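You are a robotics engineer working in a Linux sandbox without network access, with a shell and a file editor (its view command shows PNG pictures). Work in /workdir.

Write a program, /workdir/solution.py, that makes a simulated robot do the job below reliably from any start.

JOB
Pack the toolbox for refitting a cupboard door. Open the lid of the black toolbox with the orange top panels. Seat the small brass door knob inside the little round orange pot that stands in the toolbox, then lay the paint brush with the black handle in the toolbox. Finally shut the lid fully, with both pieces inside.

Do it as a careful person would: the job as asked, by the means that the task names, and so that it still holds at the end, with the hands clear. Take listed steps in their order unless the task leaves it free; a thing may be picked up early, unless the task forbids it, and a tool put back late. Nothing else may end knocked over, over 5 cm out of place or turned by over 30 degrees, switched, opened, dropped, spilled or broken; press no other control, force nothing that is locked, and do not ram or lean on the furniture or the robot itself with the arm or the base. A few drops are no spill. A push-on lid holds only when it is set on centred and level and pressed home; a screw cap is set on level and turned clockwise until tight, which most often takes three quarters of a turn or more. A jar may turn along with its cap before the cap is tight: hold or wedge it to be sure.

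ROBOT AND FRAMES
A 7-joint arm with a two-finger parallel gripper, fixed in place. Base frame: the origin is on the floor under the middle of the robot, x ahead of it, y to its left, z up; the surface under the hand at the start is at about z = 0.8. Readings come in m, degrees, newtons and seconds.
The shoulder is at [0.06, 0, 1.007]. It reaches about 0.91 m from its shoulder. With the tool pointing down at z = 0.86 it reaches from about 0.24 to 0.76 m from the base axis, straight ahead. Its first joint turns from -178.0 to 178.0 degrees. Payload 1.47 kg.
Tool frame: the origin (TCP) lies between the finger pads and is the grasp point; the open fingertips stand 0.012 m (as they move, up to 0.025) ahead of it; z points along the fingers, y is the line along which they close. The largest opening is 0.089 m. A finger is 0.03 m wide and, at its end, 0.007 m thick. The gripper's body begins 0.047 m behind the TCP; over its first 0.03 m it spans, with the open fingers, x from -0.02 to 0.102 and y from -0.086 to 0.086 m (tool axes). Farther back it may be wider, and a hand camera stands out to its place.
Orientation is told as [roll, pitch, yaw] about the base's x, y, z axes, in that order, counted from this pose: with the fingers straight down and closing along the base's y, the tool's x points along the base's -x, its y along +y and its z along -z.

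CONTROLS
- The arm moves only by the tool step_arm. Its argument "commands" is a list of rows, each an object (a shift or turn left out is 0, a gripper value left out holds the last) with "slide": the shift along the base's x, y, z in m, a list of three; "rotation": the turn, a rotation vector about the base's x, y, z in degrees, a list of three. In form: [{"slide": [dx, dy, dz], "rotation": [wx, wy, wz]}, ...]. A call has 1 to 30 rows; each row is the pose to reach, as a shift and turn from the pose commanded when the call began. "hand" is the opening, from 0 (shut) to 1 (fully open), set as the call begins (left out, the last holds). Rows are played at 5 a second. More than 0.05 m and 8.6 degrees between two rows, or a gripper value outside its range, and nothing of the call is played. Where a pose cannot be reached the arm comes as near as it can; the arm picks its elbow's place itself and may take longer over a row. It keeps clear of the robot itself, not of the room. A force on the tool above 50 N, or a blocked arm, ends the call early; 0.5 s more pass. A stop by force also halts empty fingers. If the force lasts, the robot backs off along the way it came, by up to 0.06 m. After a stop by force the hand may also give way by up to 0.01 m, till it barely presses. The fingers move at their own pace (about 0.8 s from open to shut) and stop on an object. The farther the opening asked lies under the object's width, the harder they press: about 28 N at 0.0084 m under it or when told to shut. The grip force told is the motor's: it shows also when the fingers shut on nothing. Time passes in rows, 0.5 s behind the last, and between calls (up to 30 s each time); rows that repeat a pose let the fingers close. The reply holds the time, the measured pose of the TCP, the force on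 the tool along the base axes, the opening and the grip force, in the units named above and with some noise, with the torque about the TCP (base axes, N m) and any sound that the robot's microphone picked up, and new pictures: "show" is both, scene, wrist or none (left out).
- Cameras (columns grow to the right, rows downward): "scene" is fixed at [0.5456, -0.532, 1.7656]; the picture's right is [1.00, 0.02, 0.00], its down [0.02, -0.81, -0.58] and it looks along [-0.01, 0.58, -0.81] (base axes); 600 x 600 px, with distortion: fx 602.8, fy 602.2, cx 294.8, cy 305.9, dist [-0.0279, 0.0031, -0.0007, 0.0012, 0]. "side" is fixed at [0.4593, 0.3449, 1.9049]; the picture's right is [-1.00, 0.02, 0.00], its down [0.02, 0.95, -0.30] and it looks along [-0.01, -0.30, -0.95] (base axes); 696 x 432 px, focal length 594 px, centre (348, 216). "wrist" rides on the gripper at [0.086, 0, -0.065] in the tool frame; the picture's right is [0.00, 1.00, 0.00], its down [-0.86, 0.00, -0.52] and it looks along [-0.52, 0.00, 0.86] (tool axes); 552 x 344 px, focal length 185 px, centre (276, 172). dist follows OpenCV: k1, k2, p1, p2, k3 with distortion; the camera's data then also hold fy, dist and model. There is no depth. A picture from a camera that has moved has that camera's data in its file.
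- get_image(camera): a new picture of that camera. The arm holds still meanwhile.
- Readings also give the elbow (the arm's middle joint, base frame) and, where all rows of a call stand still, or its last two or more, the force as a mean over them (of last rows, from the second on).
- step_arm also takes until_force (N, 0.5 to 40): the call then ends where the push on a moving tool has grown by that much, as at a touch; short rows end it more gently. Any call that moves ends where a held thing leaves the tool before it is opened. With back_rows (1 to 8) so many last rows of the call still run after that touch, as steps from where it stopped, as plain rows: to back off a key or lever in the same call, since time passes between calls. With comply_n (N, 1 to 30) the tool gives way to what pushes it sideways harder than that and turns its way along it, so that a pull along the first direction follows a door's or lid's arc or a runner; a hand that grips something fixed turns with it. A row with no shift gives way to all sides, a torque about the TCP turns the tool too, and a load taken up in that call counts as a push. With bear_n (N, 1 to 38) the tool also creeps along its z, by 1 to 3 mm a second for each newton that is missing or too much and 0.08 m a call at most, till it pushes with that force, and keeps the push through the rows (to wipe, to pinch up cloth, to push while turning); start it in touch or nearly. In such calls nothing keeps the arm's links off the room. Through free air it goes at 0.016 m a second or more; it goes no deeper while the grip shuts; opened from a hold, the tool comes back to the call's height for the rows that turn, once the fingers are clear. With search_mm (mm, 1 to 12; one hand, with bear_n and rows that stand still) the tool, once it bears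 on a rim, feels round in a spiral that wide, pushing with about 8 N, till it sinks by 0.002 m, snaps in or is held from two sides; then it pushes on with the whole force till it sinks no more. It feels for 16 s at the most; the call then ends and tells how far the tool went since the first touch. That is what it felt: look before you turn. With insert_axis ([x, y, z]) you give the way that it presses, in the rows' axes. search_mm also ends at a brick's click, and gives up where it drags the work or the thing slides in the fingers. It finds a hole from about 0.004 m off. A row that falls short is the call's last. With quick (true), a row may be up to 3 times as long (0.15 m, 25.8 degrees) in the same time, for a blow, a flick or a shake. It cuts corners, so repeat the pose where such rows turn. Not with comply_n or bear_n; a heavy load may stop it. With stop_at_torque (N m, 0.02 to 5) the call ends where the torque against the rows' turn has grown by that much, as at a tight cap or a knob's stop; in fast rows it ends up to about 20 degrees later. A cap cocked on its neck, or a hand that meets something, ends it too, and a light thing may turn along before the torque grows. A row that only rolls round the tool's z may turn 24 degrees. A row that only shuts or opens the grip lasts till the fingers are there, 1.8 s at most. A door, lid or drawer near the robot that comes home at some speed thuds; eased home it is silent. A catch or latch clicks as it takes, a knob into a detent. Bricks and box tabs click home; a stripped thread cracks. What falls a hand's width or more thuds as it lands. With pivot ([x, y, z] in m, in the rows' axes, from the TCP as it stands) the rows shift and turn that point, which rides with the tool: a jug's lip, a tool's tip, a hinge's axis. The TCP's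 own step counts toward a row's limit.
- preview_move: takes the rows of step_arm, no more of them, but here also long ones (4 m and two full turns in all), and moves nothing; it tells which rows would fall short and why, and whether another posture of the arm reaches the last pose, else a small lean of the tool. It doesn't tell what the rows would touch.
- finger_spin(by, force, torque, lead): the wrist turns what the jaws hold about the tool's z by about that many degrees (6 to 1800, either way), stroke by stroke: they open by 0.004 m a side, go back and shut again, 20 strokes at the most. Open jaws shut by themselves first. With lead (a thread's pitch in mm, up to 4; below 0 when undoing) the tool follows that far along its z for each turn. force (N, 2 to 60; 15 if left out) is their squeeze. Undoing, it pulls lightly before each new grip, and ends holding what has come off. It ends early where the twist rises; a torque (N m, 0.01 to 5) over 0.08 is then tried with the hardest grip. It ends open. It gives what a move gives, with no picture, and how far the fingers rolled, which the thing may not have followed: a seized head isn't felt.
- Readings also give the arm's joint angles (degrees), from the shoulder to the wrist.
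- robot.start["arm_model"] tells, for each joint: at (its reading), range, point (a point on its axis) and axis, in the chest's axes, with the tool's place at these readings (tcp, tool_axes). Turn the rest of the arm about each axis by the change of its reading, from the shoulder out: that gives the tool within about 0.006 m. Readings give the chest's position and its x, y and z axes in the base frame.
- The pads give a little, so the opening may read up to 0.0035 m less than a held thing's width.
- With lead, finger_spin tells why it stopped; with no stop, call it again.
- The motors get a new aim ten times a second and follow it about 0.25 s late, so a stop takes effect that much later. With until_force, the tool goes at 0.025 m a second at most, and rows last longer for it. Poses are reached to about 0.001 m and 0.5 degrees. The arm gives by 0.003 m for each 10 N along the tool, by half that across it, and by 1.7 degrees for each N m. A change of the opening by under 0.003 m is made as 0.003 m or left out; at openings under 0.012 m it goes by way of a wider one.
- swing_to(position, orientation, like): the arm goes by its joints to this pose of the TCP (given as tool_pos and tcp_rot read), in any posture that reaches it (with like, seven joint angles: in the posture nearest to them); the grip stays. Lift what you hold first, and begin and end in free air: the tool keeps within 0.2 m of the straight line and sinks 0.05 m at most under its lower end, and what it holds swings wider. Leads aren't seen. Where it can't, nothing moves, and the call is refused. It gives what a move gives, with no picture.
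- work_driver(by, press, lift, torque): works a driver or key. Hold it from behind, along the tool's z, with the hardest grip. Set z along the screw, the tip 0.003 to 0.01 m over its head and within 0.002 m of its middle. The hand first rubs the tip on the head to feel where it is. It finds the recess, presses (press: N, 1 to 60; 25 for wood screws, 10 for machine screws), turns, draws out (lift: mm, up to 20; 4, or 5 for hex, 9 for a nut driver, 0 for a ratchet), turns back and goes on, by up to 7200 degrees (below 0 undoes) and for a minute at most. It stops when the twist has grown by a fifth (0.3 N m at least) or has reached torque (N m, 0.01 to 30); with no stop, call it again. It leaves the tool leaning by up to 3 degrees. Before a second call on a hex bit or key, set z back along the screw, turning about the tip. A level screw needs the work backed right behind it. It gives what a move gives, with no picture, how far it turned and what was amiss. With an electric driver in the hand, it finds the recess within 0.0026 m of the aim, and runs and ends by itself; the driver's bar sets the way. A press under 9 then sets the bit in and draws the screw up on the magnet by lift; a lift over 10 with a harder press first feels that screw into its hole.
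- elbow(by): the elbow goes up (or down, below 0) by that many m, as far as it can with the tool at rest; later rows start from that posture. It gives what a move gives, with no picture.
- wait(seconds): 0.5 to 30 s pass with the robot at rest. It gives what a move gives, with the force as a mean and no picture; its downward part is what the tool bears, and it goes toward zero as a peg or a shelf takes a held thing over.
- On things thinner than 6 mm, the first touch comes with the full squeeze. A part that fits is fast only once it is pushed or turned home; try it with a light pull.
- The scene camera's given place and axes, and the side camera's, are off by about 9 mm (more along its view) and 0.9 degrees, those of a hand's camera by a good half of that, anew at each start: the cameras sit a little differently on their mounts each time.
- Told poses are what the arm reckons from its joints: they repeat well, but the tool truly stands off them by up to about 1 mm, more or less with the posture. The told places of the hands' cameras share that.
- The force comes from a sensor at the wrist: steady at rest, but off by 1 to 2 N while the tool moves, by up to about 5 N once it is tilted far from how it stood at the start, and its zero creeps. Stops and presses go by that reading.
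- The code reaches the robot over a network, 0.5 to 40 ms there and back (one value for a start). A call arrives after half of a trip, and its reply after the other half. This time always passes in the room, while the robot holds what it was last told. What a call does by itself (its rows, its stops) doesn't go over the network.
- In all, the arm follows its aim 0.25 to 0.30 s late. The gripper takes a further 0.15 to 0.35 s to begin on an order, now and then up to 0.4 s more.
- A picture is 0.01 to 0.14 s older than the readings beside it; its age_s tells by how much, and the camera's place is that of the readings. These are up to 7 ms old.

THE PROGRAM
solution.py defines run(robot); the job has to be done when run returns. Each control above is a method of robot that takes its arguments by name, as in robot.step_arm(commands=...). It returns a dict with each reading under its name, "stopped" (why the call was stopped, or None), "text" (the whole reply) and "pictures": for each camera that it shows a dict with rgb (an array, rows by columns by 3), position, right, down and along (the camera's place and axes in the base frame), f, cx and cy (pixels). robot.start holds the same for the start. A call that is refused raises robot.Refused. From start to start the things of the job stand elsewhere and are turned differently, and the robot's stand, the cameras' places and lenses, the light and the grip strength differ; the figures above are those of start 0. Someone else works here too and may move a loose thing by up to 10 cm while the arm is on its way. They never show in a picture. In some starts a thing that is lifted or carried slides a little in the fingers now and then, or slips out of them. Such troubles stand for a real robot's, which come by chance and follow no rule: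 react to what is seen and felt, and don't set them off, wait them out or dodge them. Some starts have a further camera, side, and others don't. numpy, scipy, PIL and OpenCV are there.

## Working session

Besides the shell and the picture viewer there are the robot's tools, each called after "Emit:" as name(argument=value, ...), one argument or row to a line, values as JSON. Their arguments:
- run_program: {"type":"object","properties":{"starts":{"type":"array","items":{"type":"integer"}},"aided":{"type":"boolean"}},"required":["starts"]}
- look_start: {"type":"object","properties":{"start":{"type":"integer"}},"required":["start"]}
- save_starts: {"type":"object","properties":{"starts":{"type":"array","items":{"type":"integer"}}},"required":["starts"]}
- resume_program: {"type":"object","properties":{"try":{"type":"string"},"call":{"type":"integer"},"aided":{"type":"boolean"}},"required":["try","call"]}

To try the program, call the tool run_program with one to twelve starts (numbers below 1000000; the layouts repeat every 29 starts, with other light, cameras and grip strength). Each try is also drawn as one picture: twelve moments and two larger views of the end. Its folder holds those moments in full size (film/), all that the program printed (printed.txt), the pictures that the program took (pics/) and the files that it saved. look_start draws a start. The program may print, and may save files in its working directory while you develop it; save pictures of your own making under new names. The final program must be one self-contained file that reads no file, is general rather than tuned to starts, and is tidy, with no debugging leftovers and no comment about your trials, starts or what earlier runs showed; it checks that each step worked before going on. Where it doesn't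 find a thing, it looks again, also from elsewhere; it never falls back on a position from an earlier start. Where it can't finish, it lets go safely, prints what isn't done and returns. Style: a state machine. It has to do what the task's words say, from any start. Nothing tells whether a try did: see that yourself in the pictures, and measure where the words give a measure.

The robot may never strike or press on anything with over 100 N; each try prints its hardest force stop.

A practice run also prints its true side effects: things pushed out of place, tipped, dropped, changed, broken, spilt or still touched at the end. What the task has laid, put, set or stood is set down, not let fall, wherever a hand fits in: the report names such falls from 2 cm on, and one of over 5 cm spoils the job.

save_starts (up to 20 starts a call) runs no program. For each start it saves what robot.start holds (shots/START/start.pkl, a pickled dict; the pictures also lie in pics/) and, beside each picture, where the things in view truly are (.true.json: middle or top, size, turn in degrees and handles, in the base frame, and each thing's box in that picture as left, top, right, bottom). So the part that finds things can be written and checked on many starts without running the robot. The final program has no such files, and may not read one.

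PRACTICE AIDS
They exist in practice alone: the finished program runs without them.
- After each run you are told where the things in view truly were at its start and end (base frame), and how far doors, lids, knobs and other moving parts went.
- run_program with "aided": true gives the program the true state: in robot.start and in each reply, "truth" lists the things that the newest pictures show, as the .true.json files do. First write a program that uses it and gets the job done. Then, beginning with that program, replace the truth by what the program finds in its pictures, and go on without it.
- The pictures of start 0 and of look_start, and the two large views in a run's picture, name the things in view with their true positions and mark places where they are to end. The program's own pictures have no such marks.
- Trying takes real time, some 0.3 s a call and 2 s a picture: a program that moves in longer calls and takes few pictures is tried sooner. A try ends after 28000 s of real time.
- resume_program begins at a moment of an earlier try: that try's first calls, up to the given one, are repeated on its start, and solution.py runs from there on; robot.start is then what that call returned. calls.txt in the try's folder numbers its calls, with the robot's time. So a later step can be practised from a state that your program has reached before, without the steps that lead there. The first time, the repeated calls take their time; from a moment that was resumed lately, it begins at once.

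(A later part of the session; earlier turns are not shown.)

```bash
cd /workdir/my; cat src/h_plan.py; cat src/x_dev.py
```

```text
# ---------------------------------------------------------------- ways to work the lid

HANDLE_OPENING = 0.027
HANDLE_DEPTH = fingertip(HANDLE_THICKNESS) - 0.010
STAND_OFF = 0.035
LEANS = rad([-30, -15, 0, 15, 30, 42, 54, 64])
SWIVELS = (0, 35, -35, 70, -70)


def handle_pose(box, grip, back=0.0):
    """Tool pose on the handle. grip: shift along the bar, side of the camera, lean along the bar, and the lean
    across it with the lid shut and open; between those the bar rolls in the fingers."""
    shift, side, along, shut, opened = grip
    axes = box.lid_axes() @ turn([1, 0, 0], shut + (opened - shut) * box.lid / LID_OPEN) @ hand_frame(side, along)
    bar = box.on_lid(HANDLE + np.multiply.outer(shift, [1, 0, 0]))
    return bar - (HANDLE_DEPTH + back) * axes[..., 2], axes


def handle_station(box, grips, back=0.0, opening=HANDLE_OPENING):
    return (*handle_pose(box, grips, back), {"opening": opening, "box": box, "close": True, "on_handle": True})


def handle_stations(boxes, grips):
    """Stations for taking the handle, leading it through these poses of the toolbox and letting go."""
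    return ([handle_station(boxes[0], grips, back) for back in (STAND_OFF, 0)]
            + [handle_station(box, grips, 0, HANDLE_THICKNESS) for box in boxes[1:-1]]
            + [handle_station(boxes[-1], grips, back) for back in (0, STAND_OFF)])


def plan_swing(room, now=None):
    """Ways to swing the lid from where it stands, best first: a grip on the handle and the posture before it."""
    grips = np.array(combinations([0, -0.025, 0.025], [0, np.pi], LEANS, rad([-45, -25, 0, 25, 45]),
                                  rad([-20, 0, 20, 35, 45, 54])))
    shift, _, along, shut, opened = grips
    cost = 6 * np.abs(shift) + 0.5 * along ** 2 + 0.3 * (shut ** 2 + opened ** 2) + 0.25 * np.abs(opened - shut)
    boxes = [room.box.with_lid(lid) for lid in np.linspace(LID_OPEN, 0, 6)]
    stations = [handle_station(boxes[0], grips)] + handle_stations(boxes, grips)
    return [(grips[:, index], track[1 if room.box.lid else -1]) for index, track, _ in motions(room, stations, cost, now, SWIVELS)]


# ---------------------------------------------------------------- ways to slide the toolbox

SLIDE_STEP = np.array([0.016, 0.016, rad(5)])
TWIST = rad(18)


def awkwardness(poses):
    """How far box poses lie, in degrees, outside those that let the arm reach round the lid and all of the floor.

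    The lid must not open straight away from the robot, nor stand straight between it and the box.
    """
    offset = poses[:, :2] - SHOULDER[:2]
    distance = np.linalg.norm(offset, axis=1)
    hinge = np.degrees(np.abs(wrap(poses[:, 2] + np.pi / 2 - np.arctan2(offset[:, 1], offset[:, 0]))))
    least = np.interp(distance, [0.35, 0.5, 0.6, 0.7, 0.8], [30, 52, 66, 76, 90])
    most = np.interp(distance, [0.5, 0.6, 0.75, 0.8], [170, 138, 128, 115])
    return np.maximum(np.maximum(least - hinge, hinge - most), 0) + 300 * np.maximum(np.abs(distance - 0.54) - 0.2, 0)


def slide_tree(box, clearance, depth):
    """Poses that the box can be slid to without touching anything or leaving the bench.

    Returns a lattice of poses, the cost of getting to each, and the pose that each is best reached from.
    """
    index = np.indices((29, 29, 53)).reshape(3, -1).T
    poses, start = box.pose() + (index - [14, 14, 26]) * SLIDE_STEP, len(index) // 2
    x, y = combinations(np.linspace(-1, 1, 29), np.linspace(-1, 1, 17))
    edge = np.column_stack([x * HALF_LENGTH, y * HALF_WIDTH, 0 * x])[np.maximum(np.abs(x), np.abs(y)) == 1]
    gap = read_map(clearance, place_points(poses, edge)).min(1)
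    support = read_map(depth, place_points(poses, np.array([[0, 0, 0], [0, 0.05, 0]]))).min(1)
    free = (gap > min(0.006, gap[start] - 0.002)) & (support > min(0.08, support[start] - 0.002))
    toll = 1 + 3 * ramp(gap, 0.03, 0.0) ** 2
    links = []
    for step in np.indices((3, 3, 3)).reshape(3, -1).T[:13] - 1:
        a = np.flatnonzero(free & ((index + step >= 0) & (index + step <= index[-1])).all(1))
        b = a + step @ [29 * 53, 53, 1]
        length = np.linalg.norm(step * SLIDE_STEP * SLIDE_SCALE) * (toll[a] + toll[b]) / 2
        links.append(np.column_stack([length, a, b])[free[b]])
    length, a, b = np.vstack(links).T
    graph = sparse.csr_matrix((length, (a.astype(int), b.astype(int))), shape=(len(index),) * 2)
    cost, parents = dijkstra(graph, directed=False, indices=start, return_predecessors=True)
    return poses, cost + 0.03 * toll, parents


def slide_courses(box, clearance, depth):
    """Yields courses (rows of poses) that take the box to where it is easier to work at, the most promising first."""
    poses, cost, parents = slide_tree(box, clearance, depth)
    cost, tried = cost + 0.02 * awkwardness(poses), box.pose()
    for _ in range(30):
        cost[np.linalg.norm((poses - tried) * SLIDE_SCALE, axis=1) < 0.03] = np.inf
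        chain = [cost.argmin()]
        if np.isinf(cost[chain[0]]):
            return
        while parents[chain[-1]] >= 0:
            chain.append(parents[chain[-1]])
        course, tried = poses[chain[::-1]], poses[chain[0]]
        course[1:-1] = (course[:-2] + 2 * course[1:-1] + course[2:]) / 4
        yield course


def with_twist(course):
    """The toolbox along a course as the hand has to aim it: turned ahead, since it lags behind."""
    ahead = course + np.outer(np.sign(np.gradient(course[:, 2]).round(2)), [0, 0, TWIST])
    return [Toolbox(*pose) for pose in (course[0], *ahead[1:], course[-1])]


def plan_drag(room, course, now):
    """Ways to lead the shut box along a course, best first: a grip on the handle and the posture before it."""
    grips = np.array(combinations([0.0], [0, np.pi], LEANS, rad([0, -15, 15, -30, 30, -45, 45]), [0.0]))
    cost = grips[2] ** 2 + 2 * grips[3] ** 2
    stations = handle_stations(with_twist(course), grips)
    return [(grips[:, index], track[0]) for index, track, _ in motions(room, stations, cost, now, SWIVELS)]


# ---------------------------------------------------------------- ways to pick and place

PITCHES = rad([-42, -30, -20, -10, 0, 10, 20, 30, 42, 54, 64])


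class Move:
    """A planned reach: the tool's pose at the thing, the place above it, and the arm's posture there.

    leeway is how far the hand's pitch may differ from the one that the thing was picked with.
    """
    leeway = rad(35)

    def __init__(self, stations, index, track, cost, **details):
        self.place, self.axes = (part[index] for part in stations[0][:2])
        self.above, self.opening = stations[-1][0][index], stations[0][2]["opening"]
        self.posture, self.cost = track[-1], cost
        self.__dict__.update({name: values[index] for name, values in details.items()})

    def resembles(self, other, within=0.02):
        return np.linalg.norm(self.place - other.place) < within and np.trace(self.axes.T @ other.axes) > 2.6


def reaches(room, place, axes, opening, lift, cost, now, **details):
    """The straight reaches down to these tool poses that the arm can make, cheapest first."""
    arguments = {"opening": opening, "close": True}
    stations = [(place + share * lift, axes, arguments) for share in (0, 0.45, 1)]
    return [Move(stations, *found, **details) for found in motions(room, stations, cost, now) if np.isfinite(found[2])]


def tip_drop(axes, opening):
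    """How far the lowest corner of the fingertips lies below their middle."""
    return 0.015 * np.abs(axes[..., 2, 0]) + (opening / 2 + 0.007) * np.abs(axes[..., 2, 1])


def pick_lift(floor, axes):
    return 0.14 * UP if floor > BENCH else 0.09 * unit(1.5 * UP - axes[..., 2])


def mismatch_cost(places, pitch, weight):
    """Cost of the best of these ways to set a thing down, for each pitch of the hand that it is picked with."""
    costs, pitches, leeways = np.array([(np.inf, 0, 0)] + [(move.cost, move.pitch, move.leeway) for move in places]).T
    change = pitches - pitch[:, None]
    return np.where(np.abs(change) <= leeways, costs + weight * change ** 2, np.inf).min(1)


class Piece:
    """A thing to be handled: where it was last seen, and how far it has got."""

    def __init__(self, parkings):
        self.thing, self.near, self.doubted = None, np.array([0.55, 0.0, BENCH]), np.zeros(3)
        self.stowed = self.abandoned = False
        self.fetches, self.parkings_left = 0, parkings
        self.failed = []

    def untried(self, moves):
        """The moves, with those that are like one that failed put last."""
        return sorted(moves, key=lambda move: move.cost + 2 * sum(map(move.resembles, self.failed)))

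    def plan_pick(self, room, places=None, now=None):
        """The best way to take the piece, or None; given places, it has to suit one of them.

        Where a mapped thing stands too close, the fingers may feel their way down beside it.
        """
        moves = self.picks(room, self.thing, places, now)
        if not moves and read_map(distance_map(SHOULDER, room.heights > LOW_THINGS), self.thing.points()).min() < 0.03:
            moves = self.picks(room.without(self.thing.points(), 0.025), self.thing, places, now)
            for move in moves:
                move.cost -= 60 * min(room.hand_gap(move.place[None], move.axes[None], move.opening, close=True)[0], 0)
        return self.untried(moves)[0] if moves else None

    def attitudes(self, grasp):
        """Ways to stand the piece as it is held, best first: the thing, and the tool's place and axes on it."""
        return [(self.thing, grasp.place, grasp.axes)]

    def plan_parking(self, room, bench, clearance, grasp, now, uses=None):
        """A way to put the piece, so held, on a bare part of the bench where it can be taken for one of these uses.

        If none are given, it is to go into the open toolbox next.
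        """
        later = room if uses else room.with_box(room.box.with_lid(LID_OPEN))
        clearance = np.minimum(clearance, distance_map(SHOULDER, bench.cords | (room.box.footprint_distance(GRID) < 0.015)))
        spots = GRID[::3, ::3][(bench.bare & (bench.depth > 0.04) & (np.abs(GRID_RADIUS - 0.55) < 0.25))[::3, ::3]]
        index, spin = combinations(np.arange(len(spots)), rad(np.arange(0, 360, 20)))
        poses, places = np.column_stack([spots[index, :2], spin]), uses or self.places(later)
        for thing, place, axes in self.attitudes(grasp):
            points = place_points(poses, thing.points()[::4] - thing.place)
            gap = np.minimum(read_map(clearance, points), read_map(bench.depth, points) - 0.015).min(1)
            free, gap = poses[gap > 0.012], gap[gap > 0.012]
            place = place_points(free, (place - thing.place + (BENCH + 0.001) * UP)[None])[:, 0]
            axes = turn(UP, free[:, 2]) @ axes
            cost = (ramp(gap, 0.05, 0.0) + 2 * ramp(later.box.distances(place + 0.2 * UP)[0], 0.22, 0.0)
                    + 8 * np.maximum(np.abs(np.linalg.norm((place - SHOULDER)[:, :2], axis=1) - 0.5) - 0.12, 0)
                    + np.linalg.norm(place - grasp.place, axis=1))
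            chosen = []
            for move in self.untried(reaches(room, place, axes, grasp.opening, pick_lift(BENCH, axes), cost, now, pose=free)):
                if len(chosen) < 16 and not any(move.resembles(other, 0.07) for other in chosen):
                    move.thing = thing.moved([*move.pose[:2], BENCH], move.pose[2])
                    move.cost += min([pick.cost for pick in self.picks(later, move.thing, places, None)] + [np.inf])
                    chosen.append(move)
            chosen = [move for move in self.untried(chosen) if np.isfinite(move.cost)]
            if chosen:
                return chosen[0]
        return None


class KnobPiece(Piece):
    name, widths, slack = "the knob", (0.024, 0.049), 0.012
    find = staticmethod(find_knob)

    def recheck(self, first, second, box, grey):
        """How far the knob lies off its place in a second view; None if it has gone."""
        seen = find_knob(second, self.thing.place, 0.03, box, grey)
        if seen is None or seen.upright != self.thing.upright or np.linalg.norm(seen.place - self.thing.place) > 0.012:
            return None
        return seen.place - self.thing.place

    def picks(self, room, knob, places, now):
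        """Ways to take the knob by its head. If it lies, the best ones lean in from the head's end, to stand it up."""
        facing, pitch, roll, aside = combinations(rad(np.arange(0, 360, 15)), PITCHES, rad([0, -12, 12, -24, 24]), [0, -0.009, 0.009])
        heading = facing + (knob.heading or 0)
        axes = hand_frame(heading, pitch, roll)
        cost = 0.5 * pitch ** 2 + 0.3 * np.maximum(-pitch, 0) + 12 * roll ** 2 + 120 * np.abs(aside)
        if knob.upright:
            point, opening = (KNOB_HEAD - 0.005 * bool(self.failed)) * UP, 0.056
            cost += 0 if places is None else mismatch_cost(places, pitch, 2.0)
        else:
            point, opening = KNOB_WIDTH / 2 * UP + 0.004 * level(knob.heading), 0.06
            rights = (np.cos(facing) > 0.99) & (pitch < rad(-15)) | (np.cos(facing) < -0.99) & (pitch > rad(50))
            cost += 3 * ~rights + 3 * np.sin(2 * facing) ** 2
        depth = np.minimum((point[2] - 0.002 - tip_drop(axes, KNOB_WIDTH)) / -axes[:, 2, 2], 0.007)
        place = knob.place + point + aside[:, None] * level(heading) - (fingertip(KNOB_WIDTH) - depth)[:, None] * axes[..., 2]
        return reaches(room, place, axes, opening, pick_lift(knob.place[2], axes), cost, now, pitch=pitch)

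    def attitudes(self, grasp):
        """A knob that has fallen over is stood up again if the grip allows that; a little tilt rights itself."""
        knob, stood = self.thing, []
        for tilt in [] if knob.upright or abs(grasp.axes[:, 1] @ level(knob.heading)) > 0.3 else rad([90, 76]):
            spin = turn(np.cross(level(knob.heading), UP), tilt)
            grip = spin @ (grasp.place - knob.place - KNOB_WIDTH / 2 * UP)
            stood.append((Round(KNOB, knob.place), knob.place + 0.018 * UP + grip, spin @ grasp.axes))
        return stood + super().attitudes(grasp)

    def places(self, room, grasp=None, now=None):
        """Ways to hold the knob in the pot's mouth. As long as the pot has not been seen, either end of the box will do."""
        ends = [-0.6 * HALF_LENGTH, 0.6 * HALF_LENGTH] if room.pot is None else [room.pot.place[0]]
        x, heading, pitch, roll = combinations(ends, room.box.yaw + rad(np.arange(0, 360, 15)), PITCHES, rad([0, -10, 10, -20, 20]))
        pot = room.box.to_base(np.column_stack([x, 0 * x + (0 if room.pot is None else room.pot.place[1]), 0 * x + FLOOR]))
        axes, tip = hand_frame(heading, pitch, roll), fingertip(KNOB_WIDTH)
        middle = apply(axes, 0.004 * UP if grasp is None else grasp.load[0, :3] * [1, 0, 1] - tip * UP)
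        tips = pot - middle * [1, 1, 0] + (POT_HEIGHT + 0.002 + tip_drop(axes, KNOB_WIDTH + 0.006))[:, None] * UP
        cost = 1.5 * pitch ** 2 + 5 * roll ** 2 + (0 if grasp is None else 4 * (pitch - grasp.pitch) ** 2)
        return reaches(room, tips - tip * axes[..., 2], axes, KNOB_WIDTH + 0.006, 0.125 * UP, cost, now, pitch=pitch)


class PotPiece(Piece):
    """A pot that lies on its side is taken by its two ends, tilted past its tipping point and let down on its base."""
    name, widths, slack = "the pot", (0.036, 0.05), 0.012
    REACH = fingertip(POT_HEIGHT) + 0.011

    def picks(self, room, pot, places, now):
        side, pitch = combinations(rad([90, -90]), PITCHES)
        axes = hand_frame(pot.heading + side, pitch)
        cost = pitch ** 2 + [min([move.cost for move in places if move.side == s] + [np.inf]) for s in side]
        place = pot.place + POT_RADIUS * UP - self.REACH * axes[..., 2]
        return reaches(room.without_pot(), place, axes, POT_HEIGHT + 0.02, 0.15 * UP, cost, now, side=side)

    def places(self, room, grasp=None, now=None):
        """Ways to tip the pot over so that it comes to stand as near to where it lay as there is room."""
        room, shifts = room.without_pot(), np.arange(-0.04, 0.041, 0.008)
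        x, y, heading, tilt = combinations(shifts, shifts, rad(np.arange(0, 360, 15)), rad([44, 52, 60]))
        spot, tilted = room.pot.place + np.column_stack([x, y, 0 * x]), turn(UP, heading) @ turn([0, -1, 0], tilt)
        middle = spot + POT_RADIUS * level(heading) + apply(tilted, [POT_HEIGHT / 2, 0, POT_RADIUS])
        held = middle[:, None] + np.swapaxes(tilted @ (POT - POT_HEIGHT / 2 * UP)[:, ::-1].T, 1, 2)
        spare = room.floor_spare(np.concatenate([held, spot[:, None] + POT], 1))
        index, side, pitch = combinations(np.flatnonzero(spare > 0.002), rad([90, -90]) if grasp is None else [grasp.side], PITCHES[:-2])
        axes = room.box.axes @ tilted[index] @ hand_frame(side, pitch)
        cost = (30 * np.hypot(x, y) + 3 * (rad(60) - tilt) + ramp(spare, 0.012, 0))[index] + pitch ** 2
        place = room.box.to_base(middle[index]) - self.REACH * axes[..., 2]
        return reaches(room, place, axes, POT_HEIGHT + 0.008, -0.17 * axes[..., 2], cost, now, side=side)


class BrushPiece(Piece):
    name, widths, slack = "the brush", (0.01, 0.027), 0.022
    find = staticmethod(find_brush)
    GRIPS = list(zip(*combinations([-0.035, -0.06, -0.085], [0, np.pi])))
    WIDTH, RELEASE = 0.021, 0.027

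    def recheck(self, first, second, box, grey):
        return np.zeros(3) if looks_the_same(first, second, self.thing) else None

    def picks(self, room, brush, places, now):
        """Ways to take the brush by its handle; a grip is a place along the brush and the side of the camera."""
        grip, pitch, roll = combinations(range(len(self.GRIPS)), PITCHES, rad([0, -8, 8, -16, 16, -24, 24, -32, 32]))
        along, side = np.array(self.GRIPS)[grip].T
        axes = hand_frame(brush.yaw + side, pitch, roll)
        depth = (BRUSH_THICKNESS / 2 - 0.001 - tip_drop(axes, self.RELEASE)) / -axes[:, 2, 2]
        point = brush.place + along[:, None] * brush.axes[:, 0] + BRUSH_THICKNESS / 2 * UP
        place = point - (fingertip(self.WIDTH) - depth)[:, None] * axes[..., 2]
        cost = 0.8 * pitch ** 2 + 8 * roll ** 2 + 8 * (along.max() - along)
        for i in range(len(self.GRIPS) if places is not None else 0):
            cost[grip == i] += mismatch_cost([move for move in places if move.grip == i], pitch[grip == i], 8.0)
        return reaches(room, place, axes, 0.034, pick_lift(brush.place[2], axes), cost, now, grip=grip, pitch=pitch, depth=depth)

    def places(self, room, grasp=None, now=None):
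        """Ways to lay the brush on the box's floor, as it is held or else with any grip."""
        if grasp is None:
            return [move for grip in range(len(self.GRIPS)) for move in self.lays(room, grip, PITCHES, 0.004, 0.0, now)]
        changes = rad([0, -10, 10, -20, 20, -34, 34])
        return self.lays(room, grasp.grip, grasp.pitch + changes, grasp.depth, 8 * changes ** 2, now)

    def lays(self, room, grip, pitches, depth, pitch_cost, now):
        (along, side), (beds, spare) = self.GRIPS[grip], brush_beds(room)
        bed, which, roll = combinations(range(len(beds)), range(len(pitches)), rad([0, -7, 7, -14, 14, -21, 21]))
        yaw, pitch = room.box.yaw + beds[bed, 2], pitches[which]
        axes = hand_frame(yaw + side, pitch, roll)
        height = np.maximum(BRUSH_THICKNESS / 2 + 0.02 * np.abs(roll), tip_drop(axes, self.RELEASE) - depth * axes[:, 2, 2])
        point = room.box.to_base(beds[bed] * [1, 1, 0]) + along * level(yaw) + (FLOOR + height)[:, None] * UP
        place = point - (fingertip(self.WIDTH) - depth) * axes[..., 2]
        cost = (0.5 * pitches ** 2 + pitch_cost)[which] + 3 * roll ** 2 + 1.5 * ramp(spare[bed], 0.018, 0) ** 2
        return reaches(room, place, axes, self.RELEASE, 0.145 * UP, cost, now, pitch=pitch, grip=grip + 0 * bed, bed=beds[bed])

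    def strokes(self, room, bench, knob):
        """Ways to sweep a knob from beyond reach nearer with the side of the brush's head, held level."""
        grip, pitch, roll, slant = combinations(range(len(self.GRIPS)), np.union1d(PITCHES, -PITCHES), rad([0, -12, 12]),
                                                rad(np.outer([1, -1], [12, 18, 25, 35, 50])))
        along, side = np.array(self.GRIPS)[grip].T
        yaw = np.arctan2(knob.place[1], knob.place[0] - SHOULDER[0]) + slant
        middle = knob.place - 0.075 * level(yaw) - 0.056 * level(yaw + np.sign(slant) * np.pi / 2)
        sweep, axes = 0.1 * level(yaw + np.sign(slant) * rad(110)), hand_frame(yaw + side, pitch, roll)
        tips = middle + along[:, None] * level(yaw) + (0.004 + tip_drop(axes, self.WIDTH))[:, None] * UP
        outline = place_points(np.column_stack([middle[:, :2], yaw]), brush_outline())
        swept = np.concatenate([outline + share * sweep[:, None] for share in (0, 0.5, 1, 1.4)], 1)
        tall = distance_map(SHOULDER, (room.heights > LOW_THINGS) & (GRID_RADIUS < 0.9) | (room.box.footprint_distance(GRID) < 0))
        cost = 4 * (1 - np.abs(slant)) + 10 * roll ** 2 + np.where(read_map(tall, swept).min(1) > 0.01, 0, np.inf)
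        clearance = bench.clearance([])
        cost += 3 * ramp(read_map(clearance, knob.place + 0.8 * sweep), 0.04, 0) + 2 * (read_map(clearance, swept) < 0).mean(1)
        cost += ramp(read_map(bench.depth, knob.place + sweep), 0.04, 0)
        place, arguments = tips - fingertip(self.WIDTH) * axes[..., 2], {"opening": self.WIDTH, "close": True}
        stations = [(place + shift, axes, arguments) for shift in (0, sweep, sweep + 0.07 * UP, 0.07 * UP)]
        return [Move(stations, *found, grip=grip, pitch=pitch, sweep=sweep, leeway=0 * pitch)
                for found in motions(room, stations, cost) if np.isfinite(found[2])]


def brush_beds(room):
    """Poses in the box's frame where the brush lies free on the floor, and their room to spare."""
    beds = np.column_stack(combinations(np.arange(-0.075, 0.076, 0.025), np.arange(-0.064, 0.065, 0.004),
                                        rad(np.add.outer([0, 180], [0, -7, 7, -15, 15, -25, 25]))))
    spare = room.floor_spare(place_points(beds, brush_outline() + (FLOOR + 0.015) * UP))
    return beds[spare > 0.005], spare[spare > 0.005]


import pickle, faulthandler, time, traceback
HOME=[]; J=[]; LOG=[]; SHOTS=[]; TRUTH=[]; NOW=['']
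np.set_printoptions(precision=3,suppress=True,linewidth=200)
def log(*a):
    if a[0]=='STATE':
        NOW[0]=a[1]
        if a[1]=='choose':
            if not HOME: HOME.append(J[0].box.pose())
            return
    s=' '.join(str(x) for x in a); LOG.append(s); open('log.txt','a').write(s+'\n')
class Spy:
    def __init__(s,r): s.r=r; s.start=r.start; s.Refused=r.Refused; s.n=0; s.last=r.start
    def __getattr__(s,name):
        f=getattr(s.r,name)
        def g(**k):
            s.n+=1
            try: o=f(**k)
            except s.r.Refused as e: log('  #%d %s REFUSED %s'%(s.n,name,str(e)[:150])); raise
            if name=='get_image':
                p=dict(o['pictures']['wrist']); p['rgb']=cv2.imencode('.png',np.asarray(p['rgb']))[1]
                SHOTS.append((NOW[0],p,{x:s.last[x] for x in ('tool_pos','tcp_rot','width','joint angles')},o.get('truth'))); log('  #%d photo %d'%(s.n,len(SHOTS)-1))
            else:
                s.last=o; heard=[l for l in o['text'].split('\n') if 'heard' in l]
                if name!='swing_to' or o['stopped'] or heard:
                    log('  #%d t%.0f %s'%(s.n,o['t'],name),len(k.get('commands',[])),{a:round(b,3) for a,b in k.items() if isinstance(b,(int,float))},np.array(o['tool_pos']),'w%.4f'%o['width'],'F',np.round(o['wrist_force'],1),o['stopped'] or '',*heard)
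            return o
        return g
_run=run
def run(robot):
    faulthandler.dump_traceback_later(2400,exit=True); t0=time.time(); spy=Spy(robot); J.clear(); HOME.clear(); SHOTS.clear()
    init=Job.__init__
    def keep(self,r): J.append(self); init(self,r)
    Job.__init__=keep
    try: _run(spy)
    except Exception: print(traceback.format_exc()[-700:])
    Job.__init__=init
    j=J[0]
    pickle.dump(dict(shots=SHOTS,mount=j.arm.mount_error,box=None if j.box is None else j.box.pose(),home=HOME[0] if HOME else None,heights=j.room.heights,grey=j.grey,bench=None if j.bench is None else j.bench.__dict__),open('data.pkl','wb'))
    print('%.0f s real, %.0f sim'%(time.time()-t0,spy.last['t']))
    faulthandler.cancel_dump_traceback_later()
```

```bash
cd /workdir/my; cat src/d_box.py src/e_room.py; sed -n 115,185p src/b_world.py
```

```text
# ---------------------------------------------------------------- finding the toolbox

def warmth(rgb):
    """How orange a colour is, whatever its brightness."""
    return (rgb[..., 0] - rgb[..., 2]) / (rgb.sum(-1) + 40)


def patch(centre, reach, step):
    """A square grid of level points about a centre."""
    x, y = np.meshgrid(*[np.arange(-reach, reach + step / 2, step)] * 2)
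    return np.stack([x, y, 0 * x], -1) + centre


def mosaic(views, points):
    """Colours at a grid of points: the median over the views that show them, NaN where none does."""
    colours, seen = (np.array(a) for a in zip(*[view.sample(points) for view in views]))
    colours = np.sort(np.where(seen[..., None], colours, np.nan), axis=0)
    count = seen.sum(0)[None, ..., None]
    return sum(np.take_along_axis(colours, np.maximum(count - k, 0) // 2, 0)[0] for k in (0, 1)) / 2


def lid_samples():
    """Points in the lid's frame on the orange panels and on the dark top around them."""
    x, y = combinations([-.175, -.135, -.095, .095, .135, .175], [-.06, -.02, .02, .06])
    on = np.stack([x, y - HINGE[1], np.full_like(x, PANEL_TOP)], -1)
    x, y = np.hstack([combinations([-.175, -.135, -.095, .095, .135, .175], [-.09, .09]),
                      combinations([-.203, -.066, .066, .203], [-.06, 0, .06])])
    return on, np.stack([x, y - HINGE[1], np.full_like(x, PANEL_TOP - 0.003)], -1)


def search_panels(views, box):
    """Rough pose of the toolbox near this one, where its panels fall best on orange; None if they do not show."""
    shifts = np.arange(-0.12, 0.121, 0.008)
    poses = box.pose() + np.column_stack(combinations(shifts, shifts, rad(np.arange(-30, 31, 3))))
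    contrast = -0.1 * np.linalg.norm((poses - box.pose()) * SLIDE_SCALE, axis=1)
    for sign, samples in zip((1, -1), lid_samples()):
        points = place_points(poses, box.to_local(box.on_lid(samples)))
        for view in views:
            values, seen = view.sample(points, np.minimum(warmth(view.rgb), 0.25))
            contrast += sign * (values * seen).mean(1) / len(views)
    return Toolbox(*poses[contrast.argmax()], box.lid) if contrast.max() > 0.04 else None


def find_shut_box(views):
    """Rough pose of the shut toolbox anywhere in the views, up to a half turn; None if it is not there."""
    points = GRID + (HINGE[2] + PANEL_TOP - BENCH) * UP
    orange = np.nan_to_num(warmth(mosaic(views, points))).clip(0, 0.25).astype("f4")
    best = (0.0, None)
    for yaw in rad(np.arange(0, 180, 4)):
        x, y, _ = np.moveaxis(np.abs(patch(0, 0.24, CELL) @ turn(UP, yaw)), -1, 0)
        panel = (x > PANEL_INNER) & (x < PANEL_OUTER) & (y < PANEL_HALF)
        rest = (x < 0.21) & (y < 0.11) & ~panel
        score = cv2.filter2D(orange, -1, panel / panel.sum() - rest / rest.sum())
        if score.max() > best[0]:
            best = (score.max(), Toolbox(*points.reshape(-1, 3)[score.argmax(), :2], yaw))
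    return best[1] if best[0] > 0.09 else None


def panel_marks():
    """Points on the panels' edges and ribs in the lid's frame, with the line's direction and outward normal."""
    marks = []
    for side in (1, -1):
        for x in side * np.linspace(PANEL_INNER + 0.018, PANEL_OUTER - 0.018, 6):
            marks += [(x, y, RIB_TOP, 1, 0, 0, 0, 0, 0) for y in (-RIB_PITCH, 0, RIB_PITCH)]
            marks += [(x, s * PANEL_HALF, PANEL_TOP, 1, 0, 0, 0, s, 0) for s in (1, -1)]
        for y in (-0.061, -0.052, -0.026, -0.014, 0.014, 0.026, 0.052, 0.061):
            marks += [(side * x, y, PANEL_TOP, 0, 1, 0, side * s, 0, 0) for x, s in ((PANEL_INNER, -1), (PANEL_OUTER, 1))]
    marks = np.array(marks)
    return marks[:, :3] - [0, HINGE[1], 0], marks[:, 3:6], marks[:, 6:]


def measure_marks(view, box, reach):
    """Where the panels' edges and ribs show in a view, searched within reach pixels of where they should."""
    local, along, outward = panel_marks()
    points = box.on_lid(local)
    pixels = view.project(points)
    tangent = unit(view.project(box.on_lid(local + 0.001 * along)) - pixels)
    normal = tangent[:, ::-1] * [-1, 1]
    is_rib = ~outward.any(1)
    normal[((view.project(box.on_lid(local + 0.001 * outward)) - pixels) * normal).sum(1) < 0] *= -1
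    offsets = np.arange(-reach - 3, reach + 3.01, 0.25)
    zoom = np.clip(0.22 / np.abs((points - view.place) @ view.axes[:, 2]), 1, 3)[:, None]
    line = pixels[:, None] + offsets[:, None] * (zoom * normal)[:, None]
    red = sum(ndimage.map_coordinates(view.rgb[..., 0], np.moveaxis(line + k * tangent[:, None], -1, 0)[::-1], order=1)
              for k in (-1, 0, 1)) / 3
    response = np.where(is_rib[:, None], 12 * ndimage.gaussian_filter1d(red, 6, order=2),
                        -ndimage.gaussian_filter1d(red, 3, order=1))
    peak = response[:, 12:-12].argmax(1) + 12
    before, top, after = (response[np.arange(len(peak)), peak + k] for k in (-1, 0, 1))
    offset = offsets[peak] + 0.125 * (before - after) / np.minimum(before - 2 * top + after, -1e-9)
    facing = unit(view.place - points) @ box.lid_axes()[:, 2] > 0.45
    good = view.sample(points[None])[1][0] & facing & (top > 2.5) & (np.abs(offset) < reach - 0.3)
    return local[good], (pixels + offset[:, None] * zoom * normal)[good], (normal / zoom)[good]


def fit_box(views, box, mount_error=None, free_lid=False):
    """Refines the box's pose on the panels' edges; given a mount error to start from, it refines that too.

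    Returns the box (None if too few edges fit) and the mount error.
    """
    start = np.concatenate([box.pose(), [box.lid], np.zeros(6) if mount_error is None else mount_error])
    free = np.array([True] * 3 + [free_lid] + [mount_error is not None] * 6)
    values = start.copy()

    def model(chosen):
        values[free] = chosen
        if mount_error is not None:
            for view in views:
                view.mount(values[4:])
        return Toolbox(*values[:4])

    def misfit(chosen):
        trial = model(chosen)
        gaps = [((view.project(trial.on_lid(local)) - pixels) * normal).sum(1)
                for view, (local, pixels, normal) in zip(views, marks)]
        return np.concatenate(gaps + [5 * (values - start)])

    for reach in (7, 5, 3, 2):
        marks = [measure_marks(view, model(values[free]), reach) for view in views]
        result = least_squares(misfit, values[free], loss="cauchy", f_scale=0.15 * reach, x_scale=1e-3, max_nfev=15)
        box = model(result.x)
    fitting = (np.abs(result.fun[:-len(start)]) < 1.2).sum()
    good = fitting >= 30 and fitting > 0.6 * len(result.fun) and np.linalg.norm(values[:2] - start[:2]) < 0.04
    return (box if good else None), values[4:]


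def lid_in_place(view, box):
    """Whether a close view shows the panels within a few mm of where this pose of the box puts them."""
    local, pixels, normal = measure_marks(view, box, 7)
    near = np.abs(((view.project(box.on_lid(local)) - pixels) * normal).sum(1)) < 4.5
    return near.sum() >= 6 and near.mean() > 0.75


def facing_right_way(views, box, odds=1.0):
    """The panels look the same after a half turn; the handle, which lies towards the front, tells which way it is."""
    x, y = np.meshgrid(np.linspace(-0.04, 0.04, 17), np.linspace(-0.014, 0.014, 15))
    strip = HANDLE + np.stack([x, y, 0 * x], -1)
    options, relief = [box, Toolbox(*box.pose() + [0, 0, np.pi])], [0.0, 0.0]
    for view in views:
        samples = [view.sample(option.on_lid(strip)) for option in options]
        if all(seen.all() for _, seen in samples):
            for i, (colours, _) in enumerate(samples):
                relief[i] += np.abs(np.diff(np.log(colours.mean((1, 2)) + 10))).sum()
    return options[int(relief[1] > odds * relief[0])]


# ---------------------------------------------------------------- mapping the things on the bench

def texture(view):
    """Fine detail of a picture at even contrast, with a fourth channel that counts it as seen."""
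    red, green, blue = np.moveaxis(np.log(view.rgb + 25), -1, 0)
    channels = np.dstack([(red + green + blue) / 3, 2 * (red - blue), 2 * (green - red)])
    detail = cv2.GaussianBlur(channels, (0, 0), 0.9) - cv2.GaussianBlur(channels, (0, 0), 2.5)
    detail /= np.sqrt(cv2.GaussianBlur((detail ** 2).sum(-1), (0, 0), 3) + 0.015 ** 2)[..., None]
    return np.dstack([detail, np.ones_like(red)]) * cv2.erode(view.visible, np.ones((5, 5), "u1"))[..., None]


def agreement(views, levels):
    """Plane sweep: how well the views agree on the detail in each grid cell, at each height."""
    textures, step, colour = [texture(view) for view in views], CELL / 2, np.array([[1.0, 1, 1, 0]])
    size, scores = (2 * GRID.shape[1], 2 * GRID.shape[0]), []
    for z in levels:
        total, squares = np.zeros(size[::-1] + (4,), "f4"), np.zeros(size[::-1], "f4")
        for view, detail in zip(views, textures):
            lens = np.array([[view.focal, 0, view.middle[0]], [0, view.focal, view.middle[1]], [0, 0, 1]])
            corner = GRID[0, 0] + [-step / 2, -step / 2, z - BENCH] - view.place
            warp = lens @ view.axes.T @ np.column_stack([[step, 0, 0], [0, step, 0], corner])
            flat = cv2.warpPerspective(detail, warp, size, flags=cv2.WARP_INVERSE_MAP | cv2.INTER_LINEAR)
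            total += flat
            squares += cv2.transform(flat * flat, colour)
        pairs = cv2.GaussianBlur(total[..., 3] * (total[..., 3] - 1) + 4, (0, 0), 1.5)
        score = cv2.GaussianBlur(cv2.transform(total * total, colour) - squares, (0, 0), 1.5) / pairs
        scores.append(cv2.resize(score, None, fx=0.5, fy=0.5, interpolation=cv2.INTER_AREA))
    return np.array(scores)


def ramp(values, low, high):
    return np.clip((values - low) / (high - low), 0, 1)


def tones(rgb, grey):
    """Brightness, warmth and hue (0 red, 1 yellow) of colours, measured against the lid's dark grey."""
    red, green, blue = np.moveaxis(np.nan_to_num(rgb) / grey, -1, 0)
    total = red + green + blue
    return total / 3, (red - blue) / (total + 0.7), (green - blue) / np.maximum(red - blue, 0.02)


def disc(radius, step):
    return (np.linalg.norm(patch(0, np.ceil(radius / step) * step, step), axis=-1) <= radius).astype("f4")


def disc_contrast(image, radius, rim, step):
    """Mean of an image over a disc about each pixel, and its mean over the ring around that."""
    outer = disc(radius + rim, step)
    inner = disc(radius, step)
    inner = np.pad(inner, (len(outer) - len(inner)) // 2)
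    return [cv2.filter2D(image.astype("f4"), -1, k / k.sum()) for k in (inner, outer - inner)]


def past_the_box(views, box):
    corners = box.to_base(np.column_stack(combinations([-.218, .218], [-.118, .118], [BENCH, RIM + 0.045])))
    return [view.without(corners) for view in views]


def into_the_box(views, box):
    mouth = box.to_base(np.column_stack(combinations(np.linspace(-0.2, 0.2, 21), np.linspace(-0.1, 0.1, 11), [RIM])))
    return [view.masked(mouth, True) for view in views]


def past_the_robot(views):
    column = SHOULDER + rings((0.11, -0.3), (0.11, 0.1))
    stand = np.column_stack(combinations([-0.16, 0.18], [-0.15, 0.24], [0.3, 0.75]))
    return [view.without(column).without(stand) for view in views]


def whole_boards(tall):
    """A tall dark board shows only in patches: joins these, and squares off and enlarges the long ones."""
    tall = ndimage.binary_closing(tall, disc(0.09, CELL)).astype("u1")
    for outline in cv2.findContours(tall, cv2.RETR_EXTERNAL, cv2.CHAIN_APPROX_SIMPLE)[0]:
        middle, size, angle = cv2.minAreaRect(outline)
        if max(size) * CELL > 0.15:
            size = size + np.where(np.equal(size, max(size)), 0.16, 0.05) / CELL
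            cv2.fillConvexPoly(tall, np.rint(cv2.boxPoints((middle, tuple(size), angle))).astype("i4"), 1)
    return tall


def map_heights(views, box, knob, grey):
    """Heights of the things around the toolbox, from the plane sweep and from the dark mouths of open tubs."""
    levels = np.arange(BENCH - 3 * CELL, TALLEST + 3 * CELL, CELL)
    scores = agreement(past_the_robot(views), levels)
    peaks = (scores > 0.15) & (scores > 0.8 * scores.max(0))
    labels, count = ndimage.label(peaks)
    mass = ndimage.sum(scores - 0.15, labels, np.arange(count + 1))
    found = (peaks & (mass[labels] > 2.0)).any(0) & (scores.argmax(0) < len(levels) - 2)
    heights = np.where(found, levels[scores.argmax(0)], BENCH).clip(BENCH)
    tops = GRID + (heights - BENCH)[..., None] * UP
    heights[sum(view.sample(tops)[1].astype(int) for view in past_the_box(views, box)) < 2] = BENCH
    from_knob = np.ones_like(heights) if knob is None else distance_map(knob.place)
    heights[from_knob < 0.028] = BENCH
    labels, _ = ndimage.label(ndimage.binary_dilation(heights > LOW_THINGS))
    speck = np.bincount(labels.ravel())[labels] < np.where(from_knob < 0.07, 90, 28)
    heights[speck & (heights > LOW_THINGS)] = BENCH
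    heights = np.maximum(heights, BENCH + 0.2 * whole_boards(heights > BENCH + 0.17))

    brightness = tones(mosaic(views, GRID + 0.085 * UP), grey)[0]
    inside, around = disc_contrast((brightness > 0.05) & (brightness < 0.4), 0.07, 0.03, CELL)
    score = inside - around
    if score.max() > 0.5:
        heights[distance_map(GRID.reshape(-1, 3)[score.argmax()]) < 0.08] = BENCH + 0.088
    heights[(box.footprint_distance(GRID) < 0.012) | (GRID_RADIUS < 0.15)] = BENCH
    seen = sum(view.sample(GRID + 0.1 * UP)[1].astype(int) for view in views)
    return np.where((seen < 2) & (GRID_RADIUS > 0.24), TALLEST, heights)


class Bench:
    """Plan of the bench top: how far each grid cell lies inside its edge, where it is bare, and where things lie."""

    def __init__(self, views, box, things, heights, grey):
        views, from_box = past_the_box(views, box), box.footprint_distance(GRID)
        from_things = distance_map(np.vstack([box.centre] + [thing.points() for thing in things]))
        dark, seen = 0, 0
        for view in views:
            colours, visible = view.sample(GRID)
            brightness, warm, _ = tones(colours, grey)
            dark = dark + (visible & (brightness < 1.8) & (np.abs(warm) < 0.03))
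            seen = seen + visible
        flat = heights < BENCH + 0.02
        self.bare = (seen >= 2) & (dark > 0.6 * seen) & flat
        labels, _ = ndimage.label(ndimage.binary_opening(self.bare & (dark > 0.75 * seen), disc(0.02, CELL)))
        beside = labels[(np.minimum(from_box, from_things) < 0.08) & (GRID_RADIUS > 0.25) & (labels > 0)]
        top = np.isin(labels, beside) & (GRID_RADIUS > 0.25) | (from_box < -0.08) | (from_things < 0.02)
        area = np.zeros(top.shape, "u1")
        cv2.fillConvexPoly(area, cv2.convexHull(np.argwhere(top)[:, ::-1].astype("i4")), 1)
        self.depth = ndimage.distance_transform_edt(area) * CELL

        brightness, warm, _ = tones(mosaic(views, GRID + 0.004 * UP), grey)
        white = (brightness > 2) & (warm - 0.02 * brightness < np.where(self.depth > 0.024, -0.01, -0.04))
        self.cords = (brightness < 0.7 * ndimage.median_filter(brightness, 7)) & (from_box > 0.03)
        paper = ndimage.binary_opening(white, np.ones((2, 2)))
        coloured = (warm > 0.07) & ndimage.binary_dilation(area, disc(0.016, CELL))
        tall = ndimage.binary_fill_holes(ndimage.binary_closing(heights > LOW_THINGS))
        stand = (GRID_RADIUS < 0.14) | (np.linalg.norm(GRID[..., :2] - POLE, axis=-1) < 0.06)
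        self.busy = (paper | coloured | ndimage.binary_opening(tall, np.ones((4, 4))) | stand) & (from_box > 0)

    def clearance(self, things):
        """Distance of each grid cell from whatever stands or lies on the bench, the toolbox aside."""
        return distance_map(np.vstack([SHOULDER] + [thing.points() for thing in things]), self.busy) - CELL / 2

    def contents_distance(self, local):
        """Distances of rows of points, in the box's frame, to the things that lie in the box."""
        distance = np.ones(local.shape[:-1])
        for a, b, radius, top in self.contents:
            distance = np.minimum(distance, block_distance(segment_distance(local, a[None], b[None]) - radius,
                                                           local[..., 2] - top))
        return distance

    def floor_spare(self, local):
        """How far each row of points, in the box's frame, keeps from the box's walls and contents."""
        walls = np.minimum(0.188 - np.abs(local[..., 0]), 0.096 - np.abs(local[..., 1]))
        return np.minimum(walls, self.contents_distance(local)).min(1)

    def spare(self, centres, radii, arm_balls, box=None, close=False, on_handle=False):
        """Room to spare for rows of balls (the arm's, the hand's, then a load's), beyond a safety margin.

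        box: the toolbox as it will then stand, if not as it does now.
        close: for close work, where the hand, whose place is known best, needs less room to spare than the arm.
        on_handle: the fingers may touch the handle.
        """
        palm, fingers, pads = arm_balls, arm_balls + len(PALM_BALLS), arm_balls + len(PALM_BALLS) + 4
        margin, weight = np.zeros(len(radii), "f4"), np.ones(len(radii), "f4")
        margin[:palm], margin[palm:fingers], margin[fingers:pads] = 0.01, 0.003, 0.001
        if close:
            weight[palm:], weight[fingers:], weight[pads:] = 2, 3, 6
        z = centres[..., 2]
        layer = np.clip(np.rint((z - BENCH) / CELL), 0, len(LEVELS) - 1).astype(int)
        distance = self.field[cell_of(centres) + (layer,)] + np.maximum(z - LEVELS[-1], 0)
        distance[:, :palm] -= self.doubt
        low = fingers if close else len(radii)
        distance[:, :low] = np.minimum(distance[:, :low], z[:, :low] - BENCH - 0.012)
        box = box or self.box
        if box is not None:
            body, handle = box.distances(centres)
            if on_handle:
                handle[:, fingers:] = 1
            else:
                body[:, palm:] = np.minimum(body[:, palm:], self.contents_distance(box.to_local(centres[:, palm:])))
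            distance = np.minimum(distance, np.minimum(body, handle))
        return ((distance - radii - margin) * weight).min(1)

    def hand_gap(self, place, axes, opening, load=None, **options):
        balls = hand_balls(opening, load)
        return self.spare(place[:, None] + np.swapaxes(axes @ balls[:, :3].T, 1, 2), balls[:, 3], 0, **options)

    def gap(self, q, opening, load=None, **options):
        """Room to spare for each posture of the arm; load holds the balls of a held thing in the tool frame."""
        centres, radii = ball_centres(q, hand_balls(opening, load))
        return np.minimum(self.spare(centres, radii, ARM_BALLS, **options), own_room(centres, radii))


# ---------------------------------------------------------------- planning

JOINT_WEIGHTS = np.array([1.0, 1.0, 0.6, 0.8, 0.5, 0.5, 0.25])


def strain(q):
    """Cost of postures near joint limits, or with a straight shoulder, elbow or wrist."""
    slack = np.minimum(q - JOINT_LOW, JOINT_HIGH - q)
    straight = 3 * np.maximum(0.09 - np.abs(q[..., 1]), 0) + 0.5 * np.maximum(0.25 - np.abs(q[..., 5]), 0)
    return 8 * (np.maximum(0.35 - slack, 0) ** 2).sum(-1) + straight


def motions(room, stations, cost, now=None, swivels=(0, 40, -40), enough=0.02, keep=800):
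    """Tests several tool paths, and finds the best posture for each one that the arm can follow.

    stations: one (places, axes, gap arguments) for each pose along the paths, the hardest end first.
    Returns a list of (index of the path, postures along it, cost), cheapest first.
    """
    hopeful = np.argsort(cost)
```

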